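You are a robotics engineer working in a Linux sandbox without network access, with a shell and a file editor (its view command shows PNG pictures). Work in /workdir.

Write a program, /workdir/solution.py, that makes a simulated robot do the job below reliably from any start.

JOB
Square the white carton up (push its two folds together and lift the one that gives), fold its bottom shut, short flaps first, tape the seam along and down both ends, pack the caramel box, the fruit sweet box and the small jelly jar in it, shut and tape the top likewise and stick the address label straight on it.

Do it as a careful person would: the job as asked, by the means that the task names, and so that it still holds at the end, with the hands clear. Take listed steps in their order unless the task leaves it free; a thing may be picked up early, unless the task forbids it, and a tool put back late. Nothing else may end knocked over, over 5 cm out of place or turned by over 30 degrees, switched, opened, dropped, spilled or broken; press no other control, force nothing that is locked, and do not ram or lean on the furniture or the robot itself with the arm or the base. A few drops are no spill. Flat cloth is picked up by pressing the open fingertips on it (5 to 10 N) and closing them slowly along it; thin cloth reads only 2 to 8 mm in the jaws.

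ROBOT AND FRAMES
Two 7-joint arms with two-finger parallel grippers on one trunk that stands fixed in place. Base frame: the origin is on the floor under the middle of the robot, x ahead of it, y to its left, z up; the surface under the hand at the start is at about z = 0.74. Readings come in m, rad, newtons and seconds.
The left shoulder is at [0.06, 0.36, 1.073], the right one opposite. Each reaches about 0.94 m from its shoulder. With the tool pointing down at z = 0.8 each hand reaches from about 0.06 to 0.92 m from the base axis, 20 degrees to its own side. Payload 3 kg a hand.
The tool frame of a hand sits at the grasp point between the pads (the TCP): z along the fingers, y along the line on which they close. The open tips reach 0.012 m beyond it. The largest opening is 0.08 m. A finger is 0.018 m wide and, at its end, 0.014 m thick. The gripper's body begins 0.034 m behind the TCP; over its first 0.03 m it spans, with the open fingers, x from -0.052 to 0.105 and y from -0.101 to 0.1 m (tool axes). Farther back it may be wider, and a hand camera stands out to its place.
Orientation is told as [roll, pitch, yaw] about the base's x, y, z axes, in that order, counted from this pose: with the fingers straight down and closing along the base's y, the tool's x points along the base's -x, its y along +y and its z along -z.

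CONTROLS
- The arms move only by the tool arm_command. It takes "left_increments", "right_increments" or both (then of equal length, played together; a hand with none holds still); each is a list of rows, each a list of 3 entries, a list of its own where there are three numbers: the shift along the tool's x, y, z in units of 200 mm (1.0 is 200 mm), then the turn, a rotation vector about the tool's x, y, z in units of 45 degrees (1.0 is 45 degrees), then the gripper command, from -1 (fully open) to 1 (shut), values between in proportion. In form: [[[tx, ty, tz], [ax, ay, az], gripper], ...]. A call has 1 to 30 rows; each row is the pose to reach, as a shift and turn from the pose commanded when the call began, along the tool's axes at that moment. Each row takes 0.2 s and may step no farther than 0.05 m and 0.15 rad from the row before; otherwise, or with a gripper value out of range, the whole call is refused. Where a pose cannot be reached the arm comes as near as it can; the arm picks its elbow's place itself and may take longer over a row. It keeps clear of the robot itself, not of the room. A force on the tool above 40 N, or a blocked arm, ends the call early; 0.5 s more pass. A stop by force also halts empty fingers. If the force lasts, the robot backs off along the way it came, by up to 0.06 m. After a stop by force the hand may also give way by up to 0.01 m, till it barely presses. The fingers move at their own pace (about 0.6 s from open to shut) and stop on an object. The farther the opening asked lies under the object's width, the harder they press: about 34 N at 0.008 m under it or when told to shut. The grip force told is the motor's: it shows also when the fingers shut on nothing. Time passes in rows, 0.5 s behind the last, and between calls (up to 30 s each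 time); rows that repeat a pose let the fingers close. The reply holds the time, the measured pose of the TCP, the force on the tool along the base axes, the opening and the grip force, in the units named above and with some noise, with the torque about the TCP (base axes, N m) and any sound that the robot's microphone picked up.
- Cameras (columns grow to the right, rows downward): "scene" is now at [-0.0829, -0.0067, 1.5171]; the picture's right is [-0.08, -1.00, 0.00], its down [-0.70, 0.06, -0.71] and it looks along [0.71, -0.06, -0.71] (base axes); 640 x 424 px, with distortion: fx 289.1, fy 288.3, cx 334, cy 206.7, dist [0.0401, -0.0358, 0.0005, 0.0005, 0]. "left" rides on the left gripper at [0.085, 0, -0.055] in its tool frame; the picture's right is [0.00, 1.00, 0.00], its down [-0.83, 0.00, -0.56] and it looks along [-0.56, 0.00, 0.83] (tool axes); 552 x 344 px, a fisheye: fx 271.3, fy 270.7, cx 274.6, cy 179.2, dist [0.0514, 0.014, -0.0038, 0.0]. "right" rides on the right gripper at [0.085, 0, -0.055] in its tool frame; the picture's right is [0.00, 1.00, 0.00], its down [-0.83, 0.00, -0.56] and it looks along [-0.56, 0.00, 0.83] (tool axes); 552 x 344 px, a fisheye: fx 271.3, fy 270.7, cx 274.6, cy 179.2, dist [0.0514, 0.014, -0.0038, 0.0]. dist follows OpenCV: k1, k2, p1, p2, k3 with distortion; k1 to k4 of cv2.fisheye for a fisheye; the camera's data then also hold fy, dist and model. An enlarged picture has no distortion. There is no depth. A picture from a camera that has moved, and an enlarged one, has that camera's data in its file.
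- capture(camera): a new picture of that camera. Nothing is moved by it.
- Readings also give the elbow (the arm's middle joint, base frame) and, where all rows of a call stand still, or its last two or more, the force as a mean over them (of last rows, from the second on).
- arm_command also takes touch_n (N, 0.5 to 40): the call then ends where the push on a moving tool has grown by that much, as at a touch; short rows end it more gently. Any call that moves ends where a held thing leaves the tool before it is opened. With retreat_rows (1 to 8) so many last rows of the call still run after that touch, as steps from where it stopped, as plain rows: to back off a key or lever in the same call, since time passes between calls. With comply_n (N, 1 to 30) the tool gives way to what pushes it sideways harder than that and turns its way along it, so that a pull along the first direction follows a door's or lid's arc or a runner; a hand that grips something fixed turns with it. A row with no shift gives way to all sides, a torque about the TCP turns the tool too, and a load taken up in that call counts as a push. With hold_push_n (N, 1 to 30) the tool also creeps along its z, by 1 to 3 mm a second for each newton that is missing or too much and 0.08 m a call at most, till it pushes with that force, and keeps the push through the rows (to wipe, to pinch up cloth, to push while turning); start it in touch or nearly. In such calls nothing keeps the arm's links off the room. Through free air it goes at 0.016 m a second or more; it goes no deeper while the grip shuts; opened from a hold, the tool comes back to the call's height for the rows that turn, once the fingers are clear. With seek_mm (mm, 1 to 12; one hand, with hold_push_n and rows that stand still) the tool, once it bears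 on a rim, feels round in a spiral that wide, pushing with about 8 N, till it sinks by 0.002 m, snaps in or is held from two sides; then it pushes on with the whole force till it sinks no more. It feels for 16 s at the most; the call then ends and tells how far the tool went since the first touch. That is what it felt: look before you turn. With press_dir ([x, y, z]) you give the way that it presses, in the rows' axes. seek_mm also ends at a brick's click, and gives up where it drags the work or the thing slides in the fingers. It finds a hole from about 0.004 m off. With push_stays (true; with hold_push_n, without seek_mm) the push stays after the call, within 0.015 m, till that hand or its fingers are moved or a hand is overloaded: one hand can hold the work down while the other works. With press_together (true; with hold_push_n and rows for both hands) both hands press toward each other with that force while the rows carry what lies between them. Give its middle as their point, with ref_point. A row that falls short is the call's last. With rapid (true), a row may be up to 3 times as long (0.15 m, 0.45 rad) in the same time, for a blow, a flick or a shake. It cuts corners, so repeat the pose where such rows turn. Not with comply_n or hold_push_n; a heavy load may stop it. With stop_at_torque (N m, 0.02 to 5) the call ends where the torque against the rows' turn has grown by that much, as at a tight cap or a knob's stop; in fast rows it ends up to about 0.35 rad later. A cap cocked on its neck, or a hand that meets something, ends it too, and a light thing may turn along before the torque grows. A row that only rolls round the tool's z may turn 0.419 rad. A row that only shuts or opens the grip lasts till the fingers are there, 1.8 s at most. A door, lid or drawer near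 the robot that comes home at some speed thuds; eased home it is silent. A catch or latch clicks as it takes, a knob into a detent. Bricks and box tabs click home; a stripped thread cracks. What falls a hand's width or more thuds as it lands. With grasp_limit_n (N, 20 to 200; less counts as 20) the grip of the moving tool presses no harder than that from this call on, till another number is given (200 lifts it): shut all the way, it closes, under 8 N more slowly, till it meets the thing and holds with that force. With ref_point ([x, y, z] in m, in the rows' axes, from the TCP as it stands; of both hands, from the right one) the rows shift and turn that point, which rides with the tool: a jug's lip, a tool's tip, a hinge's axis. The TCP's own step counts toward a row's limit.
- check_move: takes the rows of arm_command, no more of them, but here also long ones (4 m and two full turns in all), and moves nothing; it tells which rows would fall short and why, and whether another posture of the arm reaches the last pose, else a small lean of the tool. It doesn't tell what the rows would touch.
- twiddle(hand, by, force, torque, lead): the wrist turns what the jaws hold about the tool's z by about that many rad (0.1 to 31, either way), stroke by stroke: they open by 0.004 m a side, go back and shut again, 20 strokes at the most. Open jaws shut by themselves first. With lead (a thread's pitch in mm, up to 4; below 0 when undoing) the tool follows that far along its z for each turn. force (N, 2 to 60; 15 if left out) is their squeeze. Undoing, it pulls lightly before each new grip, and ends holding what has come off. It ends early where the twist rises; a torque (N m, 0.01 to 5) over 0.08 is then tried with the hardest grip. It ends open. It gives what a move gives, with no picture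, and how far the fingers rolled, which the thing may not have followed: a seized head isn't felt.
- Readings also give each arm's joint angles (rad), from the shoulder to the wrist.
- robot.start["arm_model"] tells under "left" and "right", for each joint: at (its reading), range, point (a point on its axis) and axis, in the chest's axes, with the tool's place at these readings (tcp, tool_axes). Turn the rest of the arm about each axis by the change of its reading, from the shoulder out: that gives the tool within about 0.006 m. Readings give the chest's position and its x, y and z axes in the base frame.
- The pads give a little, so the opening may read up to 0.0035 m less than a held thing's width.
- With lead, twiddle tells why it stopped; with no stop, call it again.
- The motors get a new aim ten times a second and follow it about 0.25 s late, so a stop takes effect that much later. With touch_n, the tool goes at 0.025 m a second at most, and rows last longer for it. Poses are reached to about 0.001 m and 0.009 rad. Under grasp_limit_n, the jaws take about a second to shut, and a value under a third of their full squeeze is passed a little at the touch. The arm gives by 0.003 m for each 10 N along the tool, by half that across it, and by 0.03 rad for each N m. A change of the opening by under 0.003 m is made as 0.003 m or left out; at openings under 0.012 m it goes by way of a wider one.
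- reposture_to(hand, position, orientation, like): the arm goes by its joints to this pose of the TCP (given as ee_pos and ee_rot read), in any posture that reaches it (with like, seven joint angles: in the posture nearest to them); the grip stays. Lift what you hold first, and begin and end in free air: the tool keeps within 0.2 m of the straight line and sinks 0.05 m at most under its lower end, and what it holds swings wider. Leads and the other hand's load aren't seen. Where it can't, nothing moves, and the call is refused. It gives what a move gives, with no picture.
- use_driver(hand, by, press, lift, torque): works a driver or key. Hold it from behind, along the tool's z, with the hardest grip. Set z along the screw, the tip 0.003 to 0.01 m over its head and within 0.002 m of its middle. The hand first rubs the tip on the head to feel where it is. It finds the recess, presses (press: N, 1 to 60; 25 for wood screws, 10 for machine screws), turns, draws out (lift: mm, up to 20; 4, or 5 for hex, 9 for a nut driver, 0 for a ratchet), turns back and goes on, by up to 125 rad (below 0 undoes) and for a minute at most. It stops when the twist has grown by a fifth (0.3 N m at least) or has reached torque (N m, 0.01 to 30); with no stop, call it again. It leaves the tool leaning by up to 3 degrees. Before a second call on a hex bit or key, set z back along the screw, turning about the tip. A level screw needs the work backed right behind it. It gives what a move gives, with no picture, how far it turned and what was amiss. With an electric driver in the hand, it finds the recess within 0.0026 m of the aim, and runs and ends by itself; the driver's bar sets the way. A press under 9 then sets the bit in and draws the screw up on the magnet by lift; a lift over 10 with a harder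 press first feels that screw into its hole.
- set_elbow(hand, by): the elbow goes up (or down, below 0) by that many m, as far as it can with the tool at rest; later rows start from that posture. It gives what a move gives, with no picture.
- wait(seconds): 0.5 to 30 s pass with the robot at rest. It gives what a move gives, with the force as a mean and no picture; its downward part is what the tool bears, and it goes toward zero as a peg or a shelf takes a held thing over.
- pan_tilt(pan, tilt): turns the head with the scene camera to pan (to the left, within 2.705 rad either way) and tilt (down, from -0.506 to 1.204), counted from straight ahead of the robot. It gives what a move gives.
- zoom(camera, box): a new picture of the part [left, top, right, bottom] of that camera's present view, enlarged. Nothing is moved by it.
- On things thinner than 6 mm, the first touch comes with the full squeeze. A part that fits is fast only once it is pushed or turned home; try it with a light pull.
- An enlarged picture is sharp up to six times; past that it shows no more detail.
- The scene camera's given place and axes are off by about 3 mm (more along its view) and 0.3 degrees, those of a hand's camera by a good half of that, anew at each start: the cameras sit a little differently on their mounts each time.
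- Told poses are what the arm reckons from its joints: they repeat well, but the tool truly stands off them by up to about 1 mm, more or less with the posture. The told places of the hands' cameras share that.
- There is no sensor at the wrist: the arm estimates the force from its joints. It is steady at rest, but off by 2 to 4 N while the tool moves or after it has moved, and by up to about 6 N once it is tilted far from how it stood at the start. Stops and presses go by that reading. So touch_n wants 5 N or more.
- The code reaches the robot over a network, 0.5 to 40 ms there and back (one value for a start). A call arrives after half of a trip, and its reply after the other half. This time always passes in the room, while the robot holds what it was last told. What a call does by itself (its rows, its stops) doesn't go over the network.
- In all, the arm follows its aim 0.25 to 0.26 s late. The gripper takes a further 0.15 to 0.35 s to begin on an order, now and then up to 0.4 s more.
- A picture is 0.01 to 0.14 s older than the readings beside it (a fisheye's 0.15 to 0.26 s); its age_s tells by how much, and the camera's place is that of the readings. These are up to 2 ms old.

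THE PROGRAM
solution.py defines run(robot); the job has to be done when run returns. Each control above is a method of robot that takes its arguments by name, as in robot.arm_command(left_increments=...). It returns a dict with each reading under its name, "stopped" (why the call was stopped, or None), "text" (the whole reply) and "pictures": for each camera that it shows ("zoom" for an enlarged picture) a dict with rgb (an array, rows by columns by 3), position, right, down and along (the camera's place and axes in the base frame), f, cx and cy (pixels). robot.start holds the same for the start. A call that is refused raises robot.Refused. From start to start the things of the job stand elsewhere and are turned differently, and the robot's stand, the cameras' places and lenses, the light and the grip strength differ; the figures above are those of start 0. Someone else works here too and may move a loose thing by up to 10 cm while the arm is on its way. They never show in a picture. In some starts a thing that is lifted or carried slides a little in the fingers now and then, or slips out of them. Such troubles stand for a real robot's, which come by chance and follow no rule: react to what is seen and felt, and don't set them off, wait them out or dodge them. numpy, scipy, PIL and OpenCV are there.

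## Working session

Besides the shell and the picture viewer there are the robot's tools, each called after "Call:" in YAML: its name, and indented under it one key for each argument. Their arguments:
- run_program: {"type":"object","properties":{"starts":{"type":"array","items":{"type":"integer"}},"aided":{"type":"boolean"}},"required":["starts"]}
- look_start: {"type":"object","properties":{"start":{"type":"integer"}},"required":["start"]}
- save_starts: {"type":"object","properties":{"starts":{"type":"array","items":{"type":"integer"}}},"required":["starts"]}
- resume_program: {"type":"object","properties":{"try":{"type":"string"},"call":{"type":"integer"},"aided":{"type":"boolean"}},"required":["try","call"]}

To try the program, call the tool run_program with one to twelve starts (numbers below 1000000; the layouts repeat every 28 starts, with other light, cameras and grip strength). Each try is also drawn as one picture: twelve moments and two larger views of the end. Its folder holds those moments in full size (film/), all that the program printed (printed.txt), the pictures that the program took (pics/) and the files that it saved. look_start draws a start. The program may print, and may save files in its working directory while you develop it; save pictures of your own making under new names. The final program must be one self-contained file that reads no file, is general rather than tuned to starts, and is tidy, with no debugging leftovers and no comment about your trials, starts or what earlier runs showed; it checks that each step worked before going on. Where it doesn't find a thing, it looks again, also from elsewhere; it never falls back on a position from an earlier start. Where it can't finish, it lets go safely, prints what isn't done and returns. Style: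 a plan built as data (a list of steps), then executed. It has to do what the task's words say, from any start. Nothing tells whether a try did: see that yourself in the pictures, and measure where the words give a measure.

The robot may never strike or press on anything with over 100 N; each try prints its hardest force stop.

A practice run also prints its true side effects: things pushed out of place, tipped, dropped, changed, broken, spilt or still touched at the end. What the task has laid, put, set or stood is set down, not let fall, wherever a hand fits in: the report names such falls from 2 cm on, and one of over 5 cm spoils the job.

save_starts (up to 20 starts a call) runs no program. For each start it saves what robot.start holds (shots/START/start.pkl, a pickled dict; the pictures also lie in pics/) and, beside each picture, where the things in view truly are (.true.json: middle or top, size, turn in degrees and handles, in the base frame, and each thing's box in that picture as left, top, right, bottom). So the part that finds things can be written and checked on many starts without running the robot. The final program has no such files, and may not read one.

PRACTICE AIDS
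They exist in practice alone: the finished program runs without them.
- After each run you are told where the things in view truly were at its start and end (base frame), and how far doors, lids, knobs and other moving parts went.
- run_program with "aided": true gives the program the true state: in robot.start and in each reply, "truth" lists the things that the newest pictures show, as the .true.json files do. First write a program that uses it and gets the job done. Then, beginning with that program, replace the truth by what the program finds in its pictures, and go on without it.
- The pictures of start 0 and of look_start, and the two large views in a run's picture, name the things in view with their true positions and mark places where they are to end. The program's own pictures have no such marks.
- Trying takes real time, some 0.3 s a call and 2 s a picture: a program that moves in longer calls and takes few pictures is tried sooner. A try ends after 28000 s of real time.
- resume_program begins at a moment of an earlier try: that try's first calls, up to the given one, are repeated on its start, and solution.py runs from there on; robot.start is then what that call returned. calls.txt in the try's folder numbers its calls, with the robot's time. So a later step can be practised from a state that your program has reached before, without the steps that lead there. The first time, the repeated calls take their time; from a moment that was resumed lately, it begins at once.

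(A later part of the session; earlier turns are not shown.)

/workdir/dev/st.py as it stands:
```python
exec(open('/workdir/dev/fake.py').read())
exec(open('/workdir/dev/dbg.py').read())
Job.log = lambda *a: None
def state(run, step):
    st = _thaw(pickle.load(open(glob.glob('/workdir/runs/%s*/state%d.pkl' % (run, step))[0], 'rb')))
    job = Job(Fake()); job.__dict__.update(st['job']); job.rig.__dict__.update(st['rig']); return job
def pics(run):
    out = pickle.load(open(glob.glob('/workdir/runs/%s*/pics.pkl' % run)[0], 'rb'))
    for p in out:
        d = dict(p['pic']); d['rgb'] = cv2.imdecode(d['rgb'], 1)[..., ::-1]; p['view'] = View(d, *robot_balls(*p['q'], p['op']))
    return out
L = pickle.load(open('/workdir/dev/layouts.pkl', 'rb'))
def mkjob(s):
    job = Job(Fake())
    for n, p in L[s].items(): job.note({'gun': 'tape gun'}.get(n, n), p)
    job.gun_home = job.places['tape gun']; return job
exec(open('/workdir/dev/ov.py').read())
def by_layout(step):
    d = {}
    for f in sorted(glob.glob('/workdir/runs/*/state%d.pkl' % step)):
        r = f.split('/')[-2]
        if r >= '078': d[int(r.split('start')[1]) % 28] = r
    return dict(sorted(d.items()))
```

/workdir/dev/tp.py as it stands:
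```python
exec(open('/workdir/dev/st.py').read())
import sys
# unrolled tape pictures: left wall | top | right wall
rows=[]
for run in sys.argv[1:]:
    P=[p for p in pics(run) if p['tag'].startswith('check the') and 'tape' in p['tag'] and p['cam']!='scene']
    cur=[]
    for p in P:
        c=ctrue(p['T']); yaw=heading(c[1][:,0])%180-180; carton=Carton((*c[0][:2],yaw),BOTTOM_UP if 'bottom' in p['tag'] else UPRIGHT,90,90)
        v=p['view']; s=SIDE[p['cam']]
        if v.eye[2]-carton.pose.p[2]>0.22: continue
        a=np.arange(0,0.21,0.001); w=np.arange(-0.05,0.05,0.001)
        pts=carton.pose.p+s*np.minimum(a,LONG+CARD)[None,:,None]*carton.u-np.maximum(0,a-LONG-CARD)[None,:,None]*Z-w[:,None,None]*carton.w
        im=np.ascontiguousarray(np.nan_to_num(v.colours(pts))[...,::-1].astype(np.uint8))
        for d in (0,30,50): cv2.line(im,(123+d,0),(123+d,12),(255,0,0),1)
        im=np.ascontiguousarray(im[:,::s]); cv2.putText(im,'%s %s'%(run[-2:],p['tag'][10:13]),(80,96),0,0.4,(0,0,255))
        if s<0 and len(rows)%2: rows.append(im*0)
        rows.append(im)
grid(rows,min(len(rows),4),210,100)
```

Call:
run_program:
  starts: [116,117,118,119,120,121,122,123,124,125,126,127]
  aided: true

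```text
start 116: the program ran to its end; ended at 1273 s after 566 calls; force stops 0; side effects: none; picture: runs/104_start116/film.png
truly, at the start (base frame, m): caramel box middle [0.926, 0.448, 0.757], turned 114.0 degrees; white carton inside top [0.65, 0.185, 0.828], turned -82.0 degrees; fruit sweet box middle [0.785, 0.597, 0.755], turned 148.0 degrees; small jelly jar middle [0.636, 0.433, 0.769], turned 143.0 degrees; address label middle [0.729, -0.337, 0.815], turned -85.0 degrees; white carton back bottom flap middle [0.624, 0.01, 0.752], turned to 0.0 degrees (shut 90.0, open 0.0); white carton right bottom flap middle [0.633, -0.024, 0.745], turned to -0.0 degrees (shut 90.0, open 0.0); white carton back wall middle [0.72, 0.024, 0.752], turned to 178.0 degrees (shut 90.0, open 0.0); white carton front bottom flap middle [0.601, 0.179, 0.742], turned to 0.0 degrees (shut 90.0, open 0.0); white carton left bottom flap middle [0.6, 0.214, 0.749], turned to 0.0 degrees (shut 90.0, open 0.0)
truly, at the end (base frame, m): white carton middle [0.749, 0.171, 0.795], turned -60.0 degrees; caramel box middle [0.715, 0.12, 0.763], turned -150.0 degrees; white carton inside top [0.674, 0.127, 0.748], turned -60.0 degrees; address label middle [0.711, 0.138, 0.85], turned -150.0 degrees
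truly, parts that move: white carton back bottom flap turns from 90 (shut) to 0 (open) degrees: 0 at the start, -2.8 to 90.4 on the way, 90 at the end; white carton right bottom flap turns from 90 (shut) to 0 (open) degrees: -0 at the start, -0 to 158.2 on the way, 89.7 at the end; white carton back wall turns from 90 (shut) to 0 (open) degrees: 178 at the start, 45 to 178 on the way, 92.3 at the end; white carton front bottom flap turns from 90 (shut) to 0 (open) degrees: 0 at the start, -0.5 to 90.4 on the way, 90 at the end; white carton left bottom flap turns from 90 (shut) to 0 (open) degrees: 0 at the start, 0 to 154.7 on the way, 89.7 at the end; white carton left wall turns from 90 (shut) to 0 (open) degrees: 2 at the start, 2 to 135 on the way, 87.7 at the end; white carton left top flap turns from 90 (shut) to 0 (open) degrees: 0 at the start, 0 to 155.6 on the way, 95 at the end; white carton front top flap turns from 90 (shut) to 0 (open) degrees: 0 at the start, -0.3 to 90.4 on the way, 90.4 at the end
END #564 real 2137

start 117: the program ran to its end; ended at 1357 s after 634 calls; force stops 0; side effects: none; picture: runs/104_start117/film.png
truly, at the start (base frame, m): white carton middle [0.616, 0.287, 0.742], turned -60.0 degrees; caramel box middle [0.508, 0.522, 0.757], turned 114.0 degrees; white carton inside top [0.575, 0.264, 0.828], turned -60.0 degrees; fruit sweet box middle [0.628, 0.548, 0.755], turned -104.0 degrees; small jelly jar middle [0.747, 0.626, 0.769], turned 154.0 degrees; address label middle [0.729, -0.223, 0.815], turned -75.0 degrees; white carton back bottom flap middle [0.616, 0.092, 0.752], turned to 0.0 degrees (shut 90.0, open 0.0); white carton back wall middle [0.7, 0.139, 0.752], turned to 178.0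 degrees (shut 90.0, open 0.0); red tape gun middle [0.754, -0.044, 0.769], turned 13.0 degrees; white carton left bottom flap middle [0.518, 0.272, 0.749], turned to 0.0 degrees (shut 90.0, open 0.0); white carton front bottom flap middle [0.532, 0.24, 0.742], turned to 0.0 degrees (shut 90.0, open 0.0); white carton left wall middle [0.599, 0.318, 0.749], turned to 2.0 degrees (shut 90.0, open 0.0); label feeder middle [0.754, -0.217, 0.777], turned -75.0 degrees
truly, at the end (base frame, m): white carton middle [0.688, 0.319, 0.795], turned -57.0 degrees; white carton inside top [0.615, 0.271, 0.748], turned -57.0 degrees; address label middle [0.652, 0.288, 0.85], turned -149.0 degrees
truly, parts that move: white carton back bottom flap turns from 90 (shut) to 0 (open) degrees: 0 at the start, -2.8 to 90.3 on the way, 90 at the end; white carton back wall turns from 90 (shut) to 0 (open) degrees: 178 at the start, 45 to 178 on the way, 92.2 at the end; white carton left bottom flap turns from 90 (shut) to 0 (open) degrees: 0 at the start, 0 to 161 on the way, 89.7 at the end; white carton front bottom flap turns from 90 (shut) to 0 (open) degrees: 0 at the start, 0 to 90.5 on the way, 90 at the end; white carton left wall turns from 90 (shut) to 0 (open) degrees: 2 at the start, 2 to 135 on the way, 87.8 at the end; white carton left top flap turns from 90 (shut) to 0 (open) degrees: 0 at the start, 0 to 157.2 on the way, 95.8 at the end; white carton front top flap turns from 90 (shut) to 0 (open) degrees: 0 at the start, -0.4 to 90.4 on the way, 90.4 at the end; white carton back top flap turns from 90 (shut) to 0 (open) degrees: 0 at the start, 0 to 90.4 on the way, 90.3 at the end
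END #634 real 2111

start 118: the program ran to its end; ended at 1291 s after 603 calls; force stops 0; side effects: none; picture: runs/104_start118/film.png
truly, at the start (base frame, m): white carton middle [0.689, -0.012, 0.742], turned -74.0 degrees; caramel box middle [0.607, 0.225, 0.757], turned 29.0 degrees; white carton inside top [0.643, -0.025, 0.828], turned -74.0 degrees; fruit sweet box middle [0.712, 0.355, 0.755], turned 55.0 degrees; small jelly jar middle [0.826, 0.174, 0.769], turned 67.0 degrees; address label middle [0.566, -0.535, 0.815], turned -100.0 degrees; white carton back bottom flap middle [0.642, -0.201, 0.752], turned to 0.0 degrees (shut 90.0, open 0.0); red tape gun middle [0.714, -0.362, 0.769], turned 0.0 degrees; white carton front bottom flap middle [0.596, -0.038, 0.742], turned to 0.0 degrees (shut 90.0, open 0.0); white carton back wall middle [0.735, -0.175, 0.752], turned to 178.0 degrees (shut 90.0, open 0.0); white carton left bottom flap middle [0.59, -0.003, 0.749], turned to 0.0 degrees (shut 90.0, open 0.0); label feeder middle [0.591, -0.54, 0.777], turned -100.0 degrees; white carton left wall middle [0.679, 0.022, 0.749], turned to 2.0 degrees (shut 90.0, open 0.0); white carton back top flap middle [0.827, -0.149, 0.752], turned to -0.0 degrees (shut 90.0, open 0.0)
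truly, at the end (base frame, m): white carton middle [0.667, 0.088, 0.795], turned -59.0 degrees; address label middle [0.626, 0.061, 0.85], turned -149.0 degrees
truly, parts that move: white carton back bottom flap turns from 90 (shut) to 0 (open) degrees: 0 at the start, -2.8 to 90.6 on the way, 90.1 at the end; white carton front bottom flap turns from 90 (shut) to 0 (open) degrees: 0 at the start, 0 to 90.5 on the way, 90.1 at the end; white carton back wall turns from 90 (shut) to 0 (open) degrees: 178 at the start, 45 to 178 on the way, 91 at the end; white carton left bottom flap turns from 90 (shut) to 0 (open) degrees: 0 at the start, 0 to 152.8 on the way, 89.9 at the end; white carton left wall turns from 90 (shut) to 0 (open) degrees: 2 at the start, 2 to 135 on the way, 89 at the end; white carton back top flap turns from 90 (shut) to 0 (open) degrees: -0 at the start, -0.4 to 90.6 on the way, 90.5 at the end; white carton left top flap turns from 90 (shut) to 0 (open) degrees: 0 at the start, 0 to 153.2 on the way, 94.2 at the end; white carton front top flap turns from 90 (shut) to 0 (open) degrees: 0 at the start, -0.4 to 90.5 on the way, 90.4 at the end
FAILED 14 #267 the carton has moved ['close_in', 'confirm']
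FAILED 17 #353 the left arm was stopped on its way ['approach', 'travel', 'swing']
FAILED 23 #528 the right arm was stopped on its way ['lay_gun', 'put', 'approach']
END #602 real 2004

start 119: the program ran to its end; ended at 1186 s after 536 calls; force stops 0; side effects: none; picture: runs/104_start119/film.png
truly, at the start (base frame, m): white carton middle [0.698, 0.132, 0.742], turned -85.0 degrees; caramel box middle [0.638, 0.298, 0.757], turned 10.0 degrees; white carton inside top [0.651, 0.128, 0.828], turned -85.0 degrees; fruit sweet box middle [0.759, 0.397, 0.755], turned 91.0 degrees; small jelly jar middle [0.619, 0.382, 0.769], turned -104.0 degrees; address label middle [0.736, -0.414, 0.815], turned -103.0 degrees; white carton back bottom flap middle [0.617, -0.046, 0.752], turned to 0.0 degrees (shut 90.0, open 0.0); white carton right bottom flap middle [0.624, -0.08, 0.745], turned to -0.0 degrees (shut 90.0, open 0.0); white carton back wall middle [0.713, -0.037, 0.752], turned to 178.0 degrees (shut 90.0, open 0.0); white carton front bottom flap middle [0.602, 0.124, 0.742], turned to 0.0 degrees (shut 90.0, open 0.0); white carton left bottom flap middle [0.603, 0.159, 0.749], turned to 0.0 degrees (shut 90.0, open 0.0); white carton left wall middle [0.695, 0.167, 0.749], turned to 2.0 degrees (shut 90.0, open 0.0); white carton back top flap middle [0.809, -0.029, 0.752], turned to 0.0 degrees (shut 90.0, open 0.0); red tape gun middle [0.777, -0.238, 0.769], turned 10.0 degrees
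truly, at the end (base frame, m): white carton middle [0.592, 0.043, 0.879], turned -48.0 degrees; caramel box middle [0.536, 0.654, 0.757], turned 6.0 degrees; white carton inside top [0.656, 0.101, 0.926], turned -48.0 degrees; fruit sweet box middle [0.594, 0.562, 0.755], turned -174.0 degrees; small jelly jar middle [0.824, 0.686, 0.769], turned -129.0 degrees; address label middle [0.736, -0.414, 0.815], turned -103.0 degrees
truly, parts that move: white carton back bottom flap turns from 90 (shut) to 0 (open) degrees: 0 at the start, -2.8 to 90.5 on the way, 90.4 at the end; white carton right bottom flap turns from 90 (shut) to 0 (open) degrees: -0 at the start, -0 to 159.2 on the way, 97.3 at the end; white carton back wall turns from 90 (shut) to 0 (open) degrees: 178 at the start, 45 to 178 on the way, 92.2 at the end; white carton front bottom flap turns from 90 (shut) to 0 (open) degrees: 0 at the start, -0.9 to 90.4 on the way, 90.4 at the end; white carton left bottom flap turns from 90 (shut) to 0 (open) degrees: 0 at the start, 0 to 156.7 on the way, 95.7 at the end; white carton left wall turns from 90 (shut) to 0 (open) degrees: 2 at the start, 2 to 135 on the way, 87.8 at the end; white carton back top flap turns from 90 (shut) to 0 (open) degrees: 0 at the start, 0 to 2.2 on the way, 0.9 at the end; white carton left top flap turns from 90 (shut) to 0 (open) degrees: 0 at the start, 0 to 0 on the way, 0 at the end
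FAILED 2 #44 the left arm was stopped on its way ['shift_goods', 'put', 'approach']
FAILED 13 #283 the tape does not cover the seam and both ends []
FAILED 13 #372 the tape does not cover the seam and both ends []
FAILED 13 #450 the tape does not cover the seam and both ends []
FAILED 13 #532 the tape does not cover the seam and both ends []
GAVE UP
END #536 real 1942

start 120: the program ran to its end; ended at 1308 s after 612 calls; force stops 0; side effects: none; picture: runs/104_start120/film.png
truly, at the start (base frame, m): white carton middle [0.651, 0.08, 0.742], turned -92.0 degrees; caramel box middle [0.602, 0.398, 0.757], turned 100.0 degrees; white carton inside top [0.604, 0.081, 0.828], turned -92.0 degrees; fruit sweet box middle [0.679, 0.329, 0.755], turned -95.0 degrees; small jelly jar middle [0.774, 0.359, 0.769], turned -64.0 degrees; address label middle [0.555, -0.422, 0.815], turned -92.0 degrees; white carton back bottom flap middle [0.549, -0.087, 0.752], turned to 0.0 degrees (shut 90.0, open 0.0); white carton back wall middle [0.645, -0.09, 0.752], turned to 178.0 degrees (shut 90.0, open 0.0); red tape gun middle [0.672, -0.296, 0.769], turned -2.0 degrees; white carton back top flap middle [0.742, -0.093, 0.752], turned to 0.0 degrees (shut 90.0, open 0.0); label feeder middle [0.581, -0.423, 0.777], turned -92.0 degrees; white carton left bottom flap middle [0.56, 0.118, 0.749], turned to 0.0 degrees (shut 90.0, open 0.0); white carton front bottom flap middle [0.554, 0.083, 0.742], turned to 0.0 degrees (shut 90.0, open 0.0); white carton left wall middle [0.652, 0.115, 0.749], turned to 2.0 degrees (shut 90.0, open 0.0); white carton front top flap middle [0.747, 0.077, 0.742], turned to 0.0 degrees (shut 90.0, open 0.0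); white carton left top flap middle [0.744, 0.112, 0.749], turned to 0.0 degrees (shut 90.0, open 0.0)
truly, at the end (base frame, m): white carton middle [0.692, 0.144, 0.795], turned -59.0 degrees; white carton inside top [0.617, 0.099, 0.748], turned -59.0 degrees; address label middle [0.649, 0.117, 0.85], turned -150.0 degrees
truly, parts that move: white carton back bottom flap turns from 90 (shut) to 0 (open) degrees: 0 at the start, -2.9 to 90.4 on the way, 90 at the end; white carton back wall turns from 90 (shut) to 0 (open) degrees: 178 at the start, 45 to 178 on the way, 91.8 at the end; white carton back top flap turns from 90 (shut) to 0 (open) degrees: 0 at the start, -2 to 90.5 on the way, 90.4 at the end; white carton left bottom flap turns from 90 (shut) to 0 (open) degrees: 0 at the start, 0 to 159.9 on the way, 89.7 at the end; white carton front bottom flap turns from 90 (shut) to 0 (open) degrees: 0 at the start, 0 to 90.5 on the way, 90 at the end; white carton left wall turns from 90 (shut) to 0 (open) degrees: 2 at the start, 2 to 135 on the way, 88.2 at the end; white carton front top flap turns from 90 (shut) to 0 (open) degrees: 0 at the start, -0.2 to 90.4 on the way, 90.4 at the end; white carton left top flap turns from 90 (shut) to 0 (open) degrees: 0 at the start, 0 to 154.5 on the way, 94.4 at the end
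FAILED 2 #19 the left arm was stopped on its way ['shift_goods', 'put', 'approach']
FAILED 9 #174 the carton has moved ['close_in', 'confirm']
END #611 real 2079

start 121: the program ran to its end; ended at 1199 s after 552 calls; force stops 0; side effects: none; picture: runs/104_start121/film.png
truly, at the start (base frame, m): white carton middle [0.61, -0.104, 0.742], turned -101.0 degrees; caramel box middle [0.578, 0.121, 0.757], turned -165.0 degrees; white carton inside top [0.564, -0.094, 0.828], turned -101.0 degrees; fruit sweet box middle [0.75, 0.127, 0.755], turned -66.0 degrees; small jelly jar middle [0.844, 0.02, 0.769], turned -143.0 degrees; address label middle [0.464, -0.61, 0.815], turned -112.0 degrees; white carton left bottom flap middle [0.526, -0.051, 0.749], turned to 0.0 degrees (shut 90.0, open 0.0); white carton front bottom flap middle [0.515, -0.084, 0.742], turned to 0.0 degrees (shut 90.0, open 0.0); white carton left wall middle [0.617, -0.069, 0.749], turned to 2.0 degrees (shut 90.0, open 0.0); white carton back wall middle [0.576, -0.27, 0.752], turned to 178.0 degrees (shut 90.0, open 0.0); white carton back bottom flap middle [0.482, -0.251, 0.752], turned to 0.0 degrees (shut 90.0, open 0.0); red tape gun middle [0.55, -0.469, 0.769], turned -10.0 degrees; white carton back top flap middle [0.67, -0.289, 0.752], turned to 0.0 degrees (shut 90.0, open 0.0); white carton left top flap middle [0.707, -0.088, 0.749], turned to 0.0 degrees (shut 90.0, open 0.0); white carton front top flap middle [0.704, -0.123, 0.742], turned to 0.0 degrees (shut 90.0, open 0.0); label feeder middle [0.488, -0.62, 0.777], turned -112.0 degrees
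truly, at the end (base frame, m): white carton middle [0.667, 0.076, 0.795], turned -58.0 degrees; small jelly jar middle [0.555, -0.014, 0.775], turned 100.0 degrees; address label middle [0.625, 0.049, 0.851], turned -149.0 degrees; label feeder middle [0.488, -0.62, 0.777], turned -112.0 degrees
truly, parts that move: white carton left bottom flap turns from 90 (shut) to 0 (open) degrees: 0 at the start, 0 to 162.5 on the way, 89.7 at the end; white carton front bottom flap turns from 90 (shut) to 0 (open) degrees: 0 at the start, 0 to 90.7 on the way, 90 at the end; white carton left wall turns from 90 (shut) to 0 (open) degrees: 2 at the start, 2 to 135 on the way, 90 at the end; white carton back wall turns from 90 (shut) to 0 (open) degrees: 178 at the start, 45 to 178 on the way, 90 at the end; white carton back bottom flap turns from 90 (shut) to 0 (open) degrees: 0 at the start, -3 to 90.7 on the way, 90 at the end; white carton back top flap turns from 90 (shut) to 0 (open) degrees: 0 at the start, 0 to 90.6 on the way, 90.5 at the end; white carton left top flap turns from 90 (shut) to 0 (open) degrees: 0 at the start, 0 to 154.9 on the way, 94.5 at the end; white carton front top flap turns from 90 (shut) to 0 (open) degrees: 0 at the start, -0.2 to 90.5 on the way, 90.5 at the end
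END #551 real 1852

start 122: the program ran to its end; ended at 1194 s after 561 calls; force stops 0; side effects: none; picture: runs/104_start122/film.png
truly, at the start (base frame, m): white carton middle [0.632, 0.102, 0.742], turned -79.0 degrees; caramel box middle [0.644, 0.309, 0.757], turned -171.0 degrees; white carton inside top [0.586, 0.093, 0.828], turned -79.0 degrees; fruit sweet box middle [0.771, 0.413, 0.755], turned 37.0 degrees; small jelly jar middle [0.76, 0.278, 0.769], turned 71.0 degrees; address label middle [0.651, -0.435, 0.815], turned -120.0 degrees; white carton back bottom flap middle [0.57, -0.083, 0.752], turned to 0.0 degrees (shut 90.0, open 0.0); red tape gun middle [0.746, -0.284, 0.769], turned -5.0 degrees; white carton back wall middle [0.665, -0.065, 0.752], turned to 178.0 degrees (shut 90.0, open 0.0); white carton back top flap middle [0.759, -0.046, 0.752], turned to 0.0 degrees (shut 90.0, open 0.0); label feeder middle [0.674, -0.448, 0.777], turned -120.0 degrees; white carton left bottom flap middle [0.535, 0.119, 0.749], turned to 0.0 degrees (shut 90.0, open 0.0); white carton front bottom flap middle [0.537, 0.084, 0.742], turned to 0.0 degrees (shut 90.0, open 0.0); white carton left wall middle [0.625, 0.136, 0.749], turned to 2.0 degrees (shut 90.0, open 0.0); white carton front top flap middle [0.727, 0.12, 0.742], turned to 0.0 degrees (shut 90.0, open 0.0); white carton left top flap middle [0.716, 0.154, 0.749], turned to 0.0 degrees (shut 90.0, open 0.0)
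truly, at the end (base frame, m): white carton middle [0.688, 0.132, 0.795], turned -60.0 degrees; white carton inside top [0.613, 0.089, 0.748], turned -60.0 degrees; address label middle [0.649, 0.107, 0.85], turned 30.0 degrees
truly, parts that move: white carton back bottom flap turns from 90 (shut) to 0 (open) degrees: 0 at the start, -2.8 to 90.4 on the way, 90 at the end; white carton back wall turns from 90 (shut) to 0 (open) degrees: 178 at the start, 45 to 178 on the way, 91.8 at the end; white carton back top flap turns from 90 (shut) to 0 (open) degrees: 0 at the start, 0 to 90.5 on the way, 90.4 at the end; white carton left bottom flap turns from 90 (shut) to 0 (open) degrees: 0 at the start, 0 to 154.9 on the way, 89.7 at the end; white carton front bottom flap turns from 90 (shut) to 0 (open) degrees: 0 at the start, 0 to 90.4 on the way, 90 at the end; white carton left wall turns from 90 (shut) to 0 (open) degrees: 2 at the start, 2 to 135 on the way, 88.2 at the end; white carton front top flap turns from 90 (shut) to 0 (open) degrees: 0 at the start, 0 to 90.4 on the way, 90.4 at the end; white carton left top flap turns from 90 (shut) to 0 (open) degrees: 0 at the start, 0 to 153.7 on the way, 93.8 at the end
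FAILED 19 #364 the carton has moved ['close_in', 'confirm']
END #560 real 1880

start 123: the program ran to its end; ended at 1291 s after 621 calls; force stops 0; side effects: none; picture: runs/104_start123/film.png
truly, at the start (base frame, m): white carton middle [0.6, 0.176, 0.742], turned -85.0 degrees; caramel box middle [0.522, 0.499, 0.757], turned -149.0 degrees; white carton inside top [0.554, 0.172, 0.828], turned -85.0 degrees; fruit sweet box middle [0.672, 0.497, 0.755], turned -36.0 degrees; small jelly jar middle [0.821, 0.435, 0.769], turned 153.0 degrees; address label middle [0.542, -0.348, 0.815], turned -97.0 degrees; white carton back bottom flap middle [0.519, -0.002, 0.752], turned to 0.0 degrees (shut 90.0, open 0.0); white carton back wall middle [0.615, 0.007, 0.752], turned to 178.0 degrees (shut 90.0, open 0.0); white carton left bottom flap middle [0.505, 0.203, 0.749], turned to 0.0 degrees (shut 90.0, open 0.0); white carton left wall middle [0.597, 0.211, 0.749], turned to 2.0 degrees (shut 90.0, open 0.0); white carton front bottom flap middle [0.504, 0.167, 0.742], turned to 0.0 degrees (shut 90.0, open 0.0); white carton back top flap middle [0.711, 0.015, 0.752], turned to 0.0 degrees (shut 90.0, open 0.0); red tape gun middle [0.685, -0.171, 0.769], turned 3.0 degrees; white carton left top flap middle [0.689, 0.219, 0.749], turned to 0.0 degrees (shut 90.0, open 0.0)
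truly, at the end (base frame, m): white carton middle [0.656, 0.197, 0.795], turned -58.0 degrees; white carton inside top [0.582, 0.151, 0.748], turned -58.0 degrees; small jelly jar middle [0.545, 0.109, 0.774], turned 35.0 degrees; address label middle [0.616, 0.161, 0.85], turned -149.0 degrees
truly, parts that move: white carton back bottom flap turns from 90 (shut) to 0 (open) degrees: 0 at the start, -2.8 to 90.6 on the way, 90 at the end; white carton back wall turns from 90 (shut) to 0 (open) degrees: 178 at the start, 45 to 178 on the way, 90.6 at the end; white carton left bottom flap turns from 90 (shut) to 0 (open) degrees: 0 at the start, 0 to 161.1 on the way, 89.7 at the end; white carton left wall turns from 90 (shut) to 0 (open) degrees: 2 at the start, 2 to 135 on the way, 89.4 at the end; white carton front bottom flap turns from 90 (shut) to 0 (open) degrees: 0 at the start, 0 to 90.7 on the way, 90 at the end; white carton back top flap turns from 90 (shut) to 0 (open) degrees: 0 at the start, -0.2 to 90.6 on the way, 90.5 at the end; white carton left top flap turns from 90 (shut) to 0 (open) degrees: 0 at the start, 0 to 154.7 on the way, 94.6 at the end; white carton front top flap turns from 90 (shut) to 0 (open) degrees: 0 at the start, -0.3 to 90.5 on the way, 90.5 at the end
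END #620 real 1937

start 124: the program ran to its end; ended at 1276 s after 591 calls; force stops 0; side effects: none; picture: runs/104_start124/film.png
truly, at the start (base frame, m): caramel box middle [0.473, 0.517, 0.757], turned 18.0 degrees; white carton inside top [0.606, 0.281, 0.828], turned -78.0 degrees; fruit sweet box middle [0.606, 0.634, 0.755], turned -84.0 degrees; small jelly jar middle [0.766, 0.535, 0.769], turned -62.0 degrees; address label middle [0.68, -0.219, 0.815], turned -78.0 degrees; white carton back bottom flap middle [0.594, 0.105, 0.752], turned to 0.0 degrees (shut 90.0, open 0.0); white carton front bottom flap middle [0.558, 0.271, 0.742], turned to 0.0 degrees (shut 90.0, open 0.0); white carton left bottom flap middle [0.555, 0.306, 0.749], turned to 0.0 degrees (shut 90.0, open 0.0); white carton back wall middle [0.688, 0.125, 0.752], turned to 178.0 degrees (shut 90.0, open 0.0)
truly, at the end (base frame, m): white carton middle [0.776, 0.171, 0.795], turned -54.0 degrees; white carton inside top [0.706, 0.12, 0.748], turned -54.0 degrees; address label middle [0.737, 0.137, 0.85], turned -145.0 degrees
truly, parts that move: white carton back bottom flap turns from 90 (shut) to 0 (open) degrees: 0 at the start, -2.8 to 90.6 on the way, 90 at the end; white carton front bottom flap turns from 90 (shut) to 0 (open) degrees: 0 at the start, 0 to 90.7 on the way, 90 at the end; white carton left bottom flap turns from 90 (shut) to 0 (open) degrees: 0 at the start, 0 to 159.7 on the way, 89.7 at the end; white carton back wall turns from 90 (shut) to 0 (open) degrees: 178 at the start, 45 to 178 on the way, 90.6 at the end; white carton left wall turns from 90 (shut) to 0 (open) degrees: 2 at the start, 2 to 135 on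 the way, 89.4 at the end; white carton left top flap turns from 90 (shut) to 0 (open) degrees: 0 at the start, 0 to 154.3 on the way, 94.1 at the end; white carton front top flap turns from 90 (shut) to 0 (open) degrees: 0 at the start, 0 to 90.5 on the way, 90.5 at the end; white carton back top flap turns from 90 (shut) to 0 (open) degrees: 0 at the start, 0 to 90.6 on the way, 90.5 at the end
FAILED 31 #588 the right arm finds no way there ['slide_gun', 'slide', 'reach_for']
FAILED 31 #591 the right arm finds no way there ['slide_gun', 'slide', 'reach_for']
FAILED 31 #591 the right arm finds no way there ['slide_gun', 'slide', 'reach_for']
FAILED 31 #591 the right arm finds no way there ['slide_gun', 'slide', 'reach_for']
GAVE UP
END #591 real 2036

start 125: the program ran to its end; ended at 1168 s after 541 calls; force stops 0; side effects: none; picture: runs/104_start125/film.png
truly, at the start (base frame, m): white carton middle [0.695, 0.074, 0.742], turned -89.0 degrees; caramel box middle [0.851, 0.274, 0.757], turned -22.0 degrees; white carton inside top [0.648, 0.074, 0.828], turned -89.0 degrees; fruit sweet box middle [0.661, 0.276, 0.755], turned -18.0 degrees; small jelly jar middle [0.881, 0.178, 0.769], turned 83.0 degrees; address label middle [0.622, -0.432, 0.815], turned -89.0 degrees; white carton back bottom flap middle [0.601, -0.097, 0.752], turned to 0.0 degrees (shut 90.0, open 0.0); white carton right bottom flap middle [0.605, -0.132, 0.745], turned to -0.0 degrees (shut 90.0, open 0.0); white carton left bottom flap middle [0.602, 0.108, 0.749], turned to 0.0 degrees (shut 90.0, open 0.0); white carton back wall middle [0.697, -0.096, 0.752], turned to 178.0 degrees (shut 90.0, open 0.0); white carton left wall middle [0.694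, 0.109, 0.749], turned to 2.0 degrees (shut 90.0, open 0.0); white carton front bottom flap middle [0.598, 0.073, 0.742], turned to 0.0 degrees (shut 90.0, open 0.0); red tape gun middle [0.734, -0.3, 0.769], turned 1.0 degrees; label feeder middle [0.648, -0.431, 0.777], turned -89.0 degrees; white carton left top flap middle [0.787, 0.111, 0.749], turned to 0.0 degrees (shut 90.0, open 0.0)
truly, at the end (base frame, m): white carton middle [0.683, 0.132, 0.795], turned -54.0 degrees; white carton inside top [0.613, 0.081, 0.748], turned -54.0 degrees; small jelly jar middle [0.581, 0.039, 0.774], turned -32.0 degrees; address label middle [0.646, 0.099, 0.85], turned -145.0 degrees
truly, parts that move: white carton back bottom flap turns from 90 (shut) to 0 (open) degrees: 0 at the start, -2.8 to 90.6 on the way, 90 at the end; white carton right bottom flap turns from 90 (shut) to 0 (open) degrees: -0 at the start, -0 to 156.5 on the way, 89.7 at the end; white carton left bottom flap turns from 90 (shut) to 0 (open) degrees: 0 at the start, 0 to 155.4 on the way, 89.7 at the end; white carton back wall turns from 90 (shut) to 0 (open) degrees: 178 at the start, 45 to 178 on the way, 90.1 at the end; white carton left wall turns from 90 (shut) to 0 (open) degrees: 2 at the start, 2 to 135 on the way, 89.9 at the end; white carton front bottom flap turns from 90 (shut) to 0 (open) degrees: 0 at the start, 0 to 90.6 on the way, 90 at the end; white carton left top flap turns from 90 (shut) to 0 (open) degrees: 0 at the start, 0 to 155.6 on the way, 95.1 at the end; white carton front top flap turns from 90 (shut) to 0 (open) degrees: 0 at the start, 0 to 90.6 on the way, 90.6 at the end
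END #541 real 1772

start 126: the program ran to its end; ended at 1145 s after 528 calls; force stops 0; side effects: none; picture: runs/104_start126/film.png
truly, at the start (base frame, m): white carton middle [0.634, 0.044, 0.742], turned -96.0 degrees; caramel box middle [0.557, 0.226, 0.757], turned 168.0 degrees; white carton inside top [0.587, 0.049, 0.828], turned -96.0 degrees; fruit sweet box middle [0.656, 0.379, 0.755], turned -126.0 degrees; small jelly jar middle [0.831, 0.191, 0.769], turned -71.0 degrees; address label middle [0.503, -0.45, 0.815], turned -96.0 degrees; white carton back bottom flap middle [0.521, -0.115, 0.752], turned to 0.0 degrees (shut 90.0, open 0.0); white carton back wall middle [0.617, -0.125, 0.752], turned to 178.0 degrees (shut 90.0, open 0.0); red tape gun middle [0.629, -0.332, 0.769], turned -6.0 degrees; white carton back top flap middle [0.713, -0.135, 0.752], turned to 0.0 degrees (shut 90.0, open 0.0); white carton left bottom flap middle [0.546, 0.088, 0.749], turned to 0.0 degrees (shut 90.0, open 0.0); label feeder middle [0.529, -0.453, 0.777], turned -96.0 degrees; white carton front bottom flap middle [0.538, 0.054, 0.742], turned to 0.0 degrees (shut 90.0, open 0.0); white carton left wall middle [0.638, 0.079, 0.749], turned to 2.0 degrees (shut 90.0, open 0.0); white carton left top flap middle [0.73, 0.069, 0.749], turned to 0.0 degrees (shut 90.0, open 0.0); white carton front top flap middle [0.73, 0.034, 0.742], turned to 0.0 degrees (shut 90.0, open 0.0)
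truly, at the end (base frame, m): white carton middle [0.64, 0.099, 0.795], turned -53.0 degrees; white carton inside top [0.571, 0.046, 0.748], turned -53.0 degrees; small jelly jar middle [0.542, 0.005, 0.774], turned -156.0 degrees; address label middle [0.605, 0.068, 0.85], turned -144.0 degrees; label feeder middle [0.529, -0.453, 0.777], turned -96.0 degrees
truly, parts that move: white carton back bottom flap turns from 90 (shut) to 0 (open) degrees: 0 at the start, -2.9 to 90.7 on the way, 90 at the end; white carton back wall turns from 90 (shut) to 0 (open) degrees: 178 at the start, 45 to 178 on the way, 90 at the end; white carton back top flap turns from 90 (shut) to 0 (open) degrees: 0 at the start, 0 to 90.7 on the way, 90.6 at the end; white carton left bottom flap turns from 90 (shut) to 0 (open) degrees: 0 at the start, 0 to 153.2 on the way, 89.7 at the end; white carton front bottom flap turns from 90 (shut) to 0 (open) degrees: 0 at the start, 0 to 90.7 on the way, 90 at the end; white carton left wall turns from 90 (shut) to 0 (open) degrees: 2 at the start, 2 to 135 on the way, 90 at the end; white carton left top flap turns from 90 (shut) to 0 (open) degrees: 0 at the start, 0 to 154 on the way, 95.9 at the end; white carton front top flap turns from 90 (shut) to 0 (open) degrees: 0 at the start, -0.2 to 90.7 on the way, 90.6 at the end
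END #527 real 1845

start 127: the program ran to its end; ended at 1177 s after 540 calls; force stops 0; side effects: none; picture: runs/104_start127/film.png
truly, at the start (base frame, m): white carton middle [0.72, -0.116, 0.742], turned -99.0 degrees; caramel box middle [0.902, 0.175, 0.757], turned 127.0 degrees; white carton inside top [0.674, -0.109, 0.828], turned -99.0 degrees; fruit sweet box middle [0.751, 0.065, 0.755], turned -163.0 degrees; small jelly jar middle [0.765, 0.22, 0.769], turned -47.0 degrees; address label middle [0.565, -0.603, 0.815], turned -99.0 degrees; white carton back bottom flap middle [0.599, -0.269, 0.752], turned to 0.0 degrees (shut 90.0, open 0.0); white carton right bottom flap middle [0.598, -0.304, 0.745], turned to -0.0 degrees (shut 90.0, open 0.0); white carton back wall middle [0.695, -0.284, 0.752], turned to 178.0 degrees (shut 90.0, open 0.0); red tape gun middle [0.697, -0.491, 0.769], turned -9.0 degrees; white carton back top flap middle [0.79, -0.298, 0.752], turned to 0.0 degrees (shut 90.0, open 0.0); label feeder middle [0.591, -0.607, 0.777], turned -99.0 degrees; white carton front bottom flap middle [0.625, -0.101, 0.742], turned to 0.0 degrees (shut 90.0, open 0.0); white carton left bottom flap middle [0.634, -0.067, 0.749], turned to 0.0 degrees (shut 90.0, open 0.0)
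truly, at the end (base frame, m): white carton middle [0.726, 0.076, 0.795], turned -57.0 degrees; address label middle [0.687, 0.05, 0.85], turned 32.0 degrees
truly, parts that move: white carton back bottom flap turns from 90 (shut) to 0 (open) degrees: 0 at the start, -2.6 to 90.6 on the way, 90 at the end; white carton right bottom flap turns from 90 (shut) to 0 (open) degrees: -0 at the start, -0 to 155.7 on the way, 89.7 at the end; white carton back wall turns from 90 (shut) to 0 (open) degrees: 178 at the start, 45 to 178 on the way, 90.3 at the end; white carton back top flap turns from 90 (shut) to 0 (open) degrees: 0 at the start, -0.1 to 90.7 on the way, 90.6 at the end; white carton front bottom flap turns from 90 (shut) to 0 (open) degrees: 0 at the start, 0 to 90.6 on the way, 90 at the end; white carton left bottom flap turns from 90 (shut) to 0 (open) degrees: 0 at the start, 0 to 154.3 on the way, 89.7 at the end; white carton left wall turns from 90 (shut) to 0 (open) degrees: 2 at the start, 2 to 135 on the way, 89.7 at the end; white carton left top flap turns from 90 (shut) to 0 (open) degrees: 0 at the start, 0 to 152.2 on the way, 96 at the end
END #540 real 1846
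```

```bash
cd /workdir && export OMP_NUM_THREADS=1 && ls runs | tail -20 && python3 dev/tp.py 104_start119 104_start116 104_start117 104_start118 && cat runs/104_start119/printed.txt | head -40
```

```text
098_start111
098_start114
098_start115
099_start101
100_start101
101_start101
102_start101
103_start101
104_start116
104_start117
104_start118
104_start119
104_start120
104_start121
104_start122
104_start123
104_start124
104_start125
104_start126
104_start127
FAILED 2 #44 the left arm was stopped on its way ['shift_goods', 'put', 'approach']
FAILED 13 #283 the tape does not cover the seam and both ends []
FAILED 13 #372 the tape does not cover the seam and both ends []
FAILED 13 #450 the tape does not cover the seam and both ends []
FAILED 13 #532 the tape does not cover the seam and both ends []
GAVE UP
END #536 real 1942
```

```bash
cd /workdir && wc -c src/* && cat dev/tp.py
```

```text
  3996 src/a_geom.py
  5156 src/b_arm.py
 14205 src/c_rig.py
 11367 src/d_view.py
  7537 src/d_wthings.py
 14928 src/e_paths.py
 15339 src/f_job.py
 38184 src/g_steps.py
  2488 src/h_plan.py
113200 total
exec(open('/workdir/dev/st.py').read())
import sys
# unrolled tape pictures: left wall | top | right wall
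rows=[]
for run in sys.argv[1:]:
    P=[p for p in pics(run) if p['tag'].startswith('check the') and 'tape' in p['tag'] and p['cam']!='scene']
    cur=[]
    for p in P:
        c=ctrue(p['T']); yaw=heading(c[1][:,0])%180-180; carton=Carton((*c[0][:2],yaw),BOTTOM_UP if 'bottom' in p['tag'] else UPRIGHT,90,90)
        v=p['view']; s=SIDE[p['cam']]
        if v.eye[2]-carton.pose.p[2]>0.22: continue
        a=np.arange(0,0.21,0.001); w=np.arange(-0.05,0.05,0.001)
        pts=carton.pose.p+s*np.minimum(a,LONG+CARD)[None,:,None]*carton.u-np.maximum(0,a-LONG-CARD)[None,:,None]*Z-w[:,None,None]*carton.w
        im=np.ascontiguousarray(np.nan_to_num(v.colours(pts))[...,::-1].astype(np.uint8))
        for d in (0,30,50): cv2.line(im,(123+d,0),(123+d,12),(255,0,0),1)
        im=np.ascontiguousarray(im[:,::s]); cv2.putText(im,'%s %s'%(run[-2:],p['tag'][10:13]),(80,96),0,0.4,(0,0,255))
        if s<0 and len(rows)%2: rows.append(im*0)
        rows.append(im)
grid(rows,min(len(rows),4),210,100)
```

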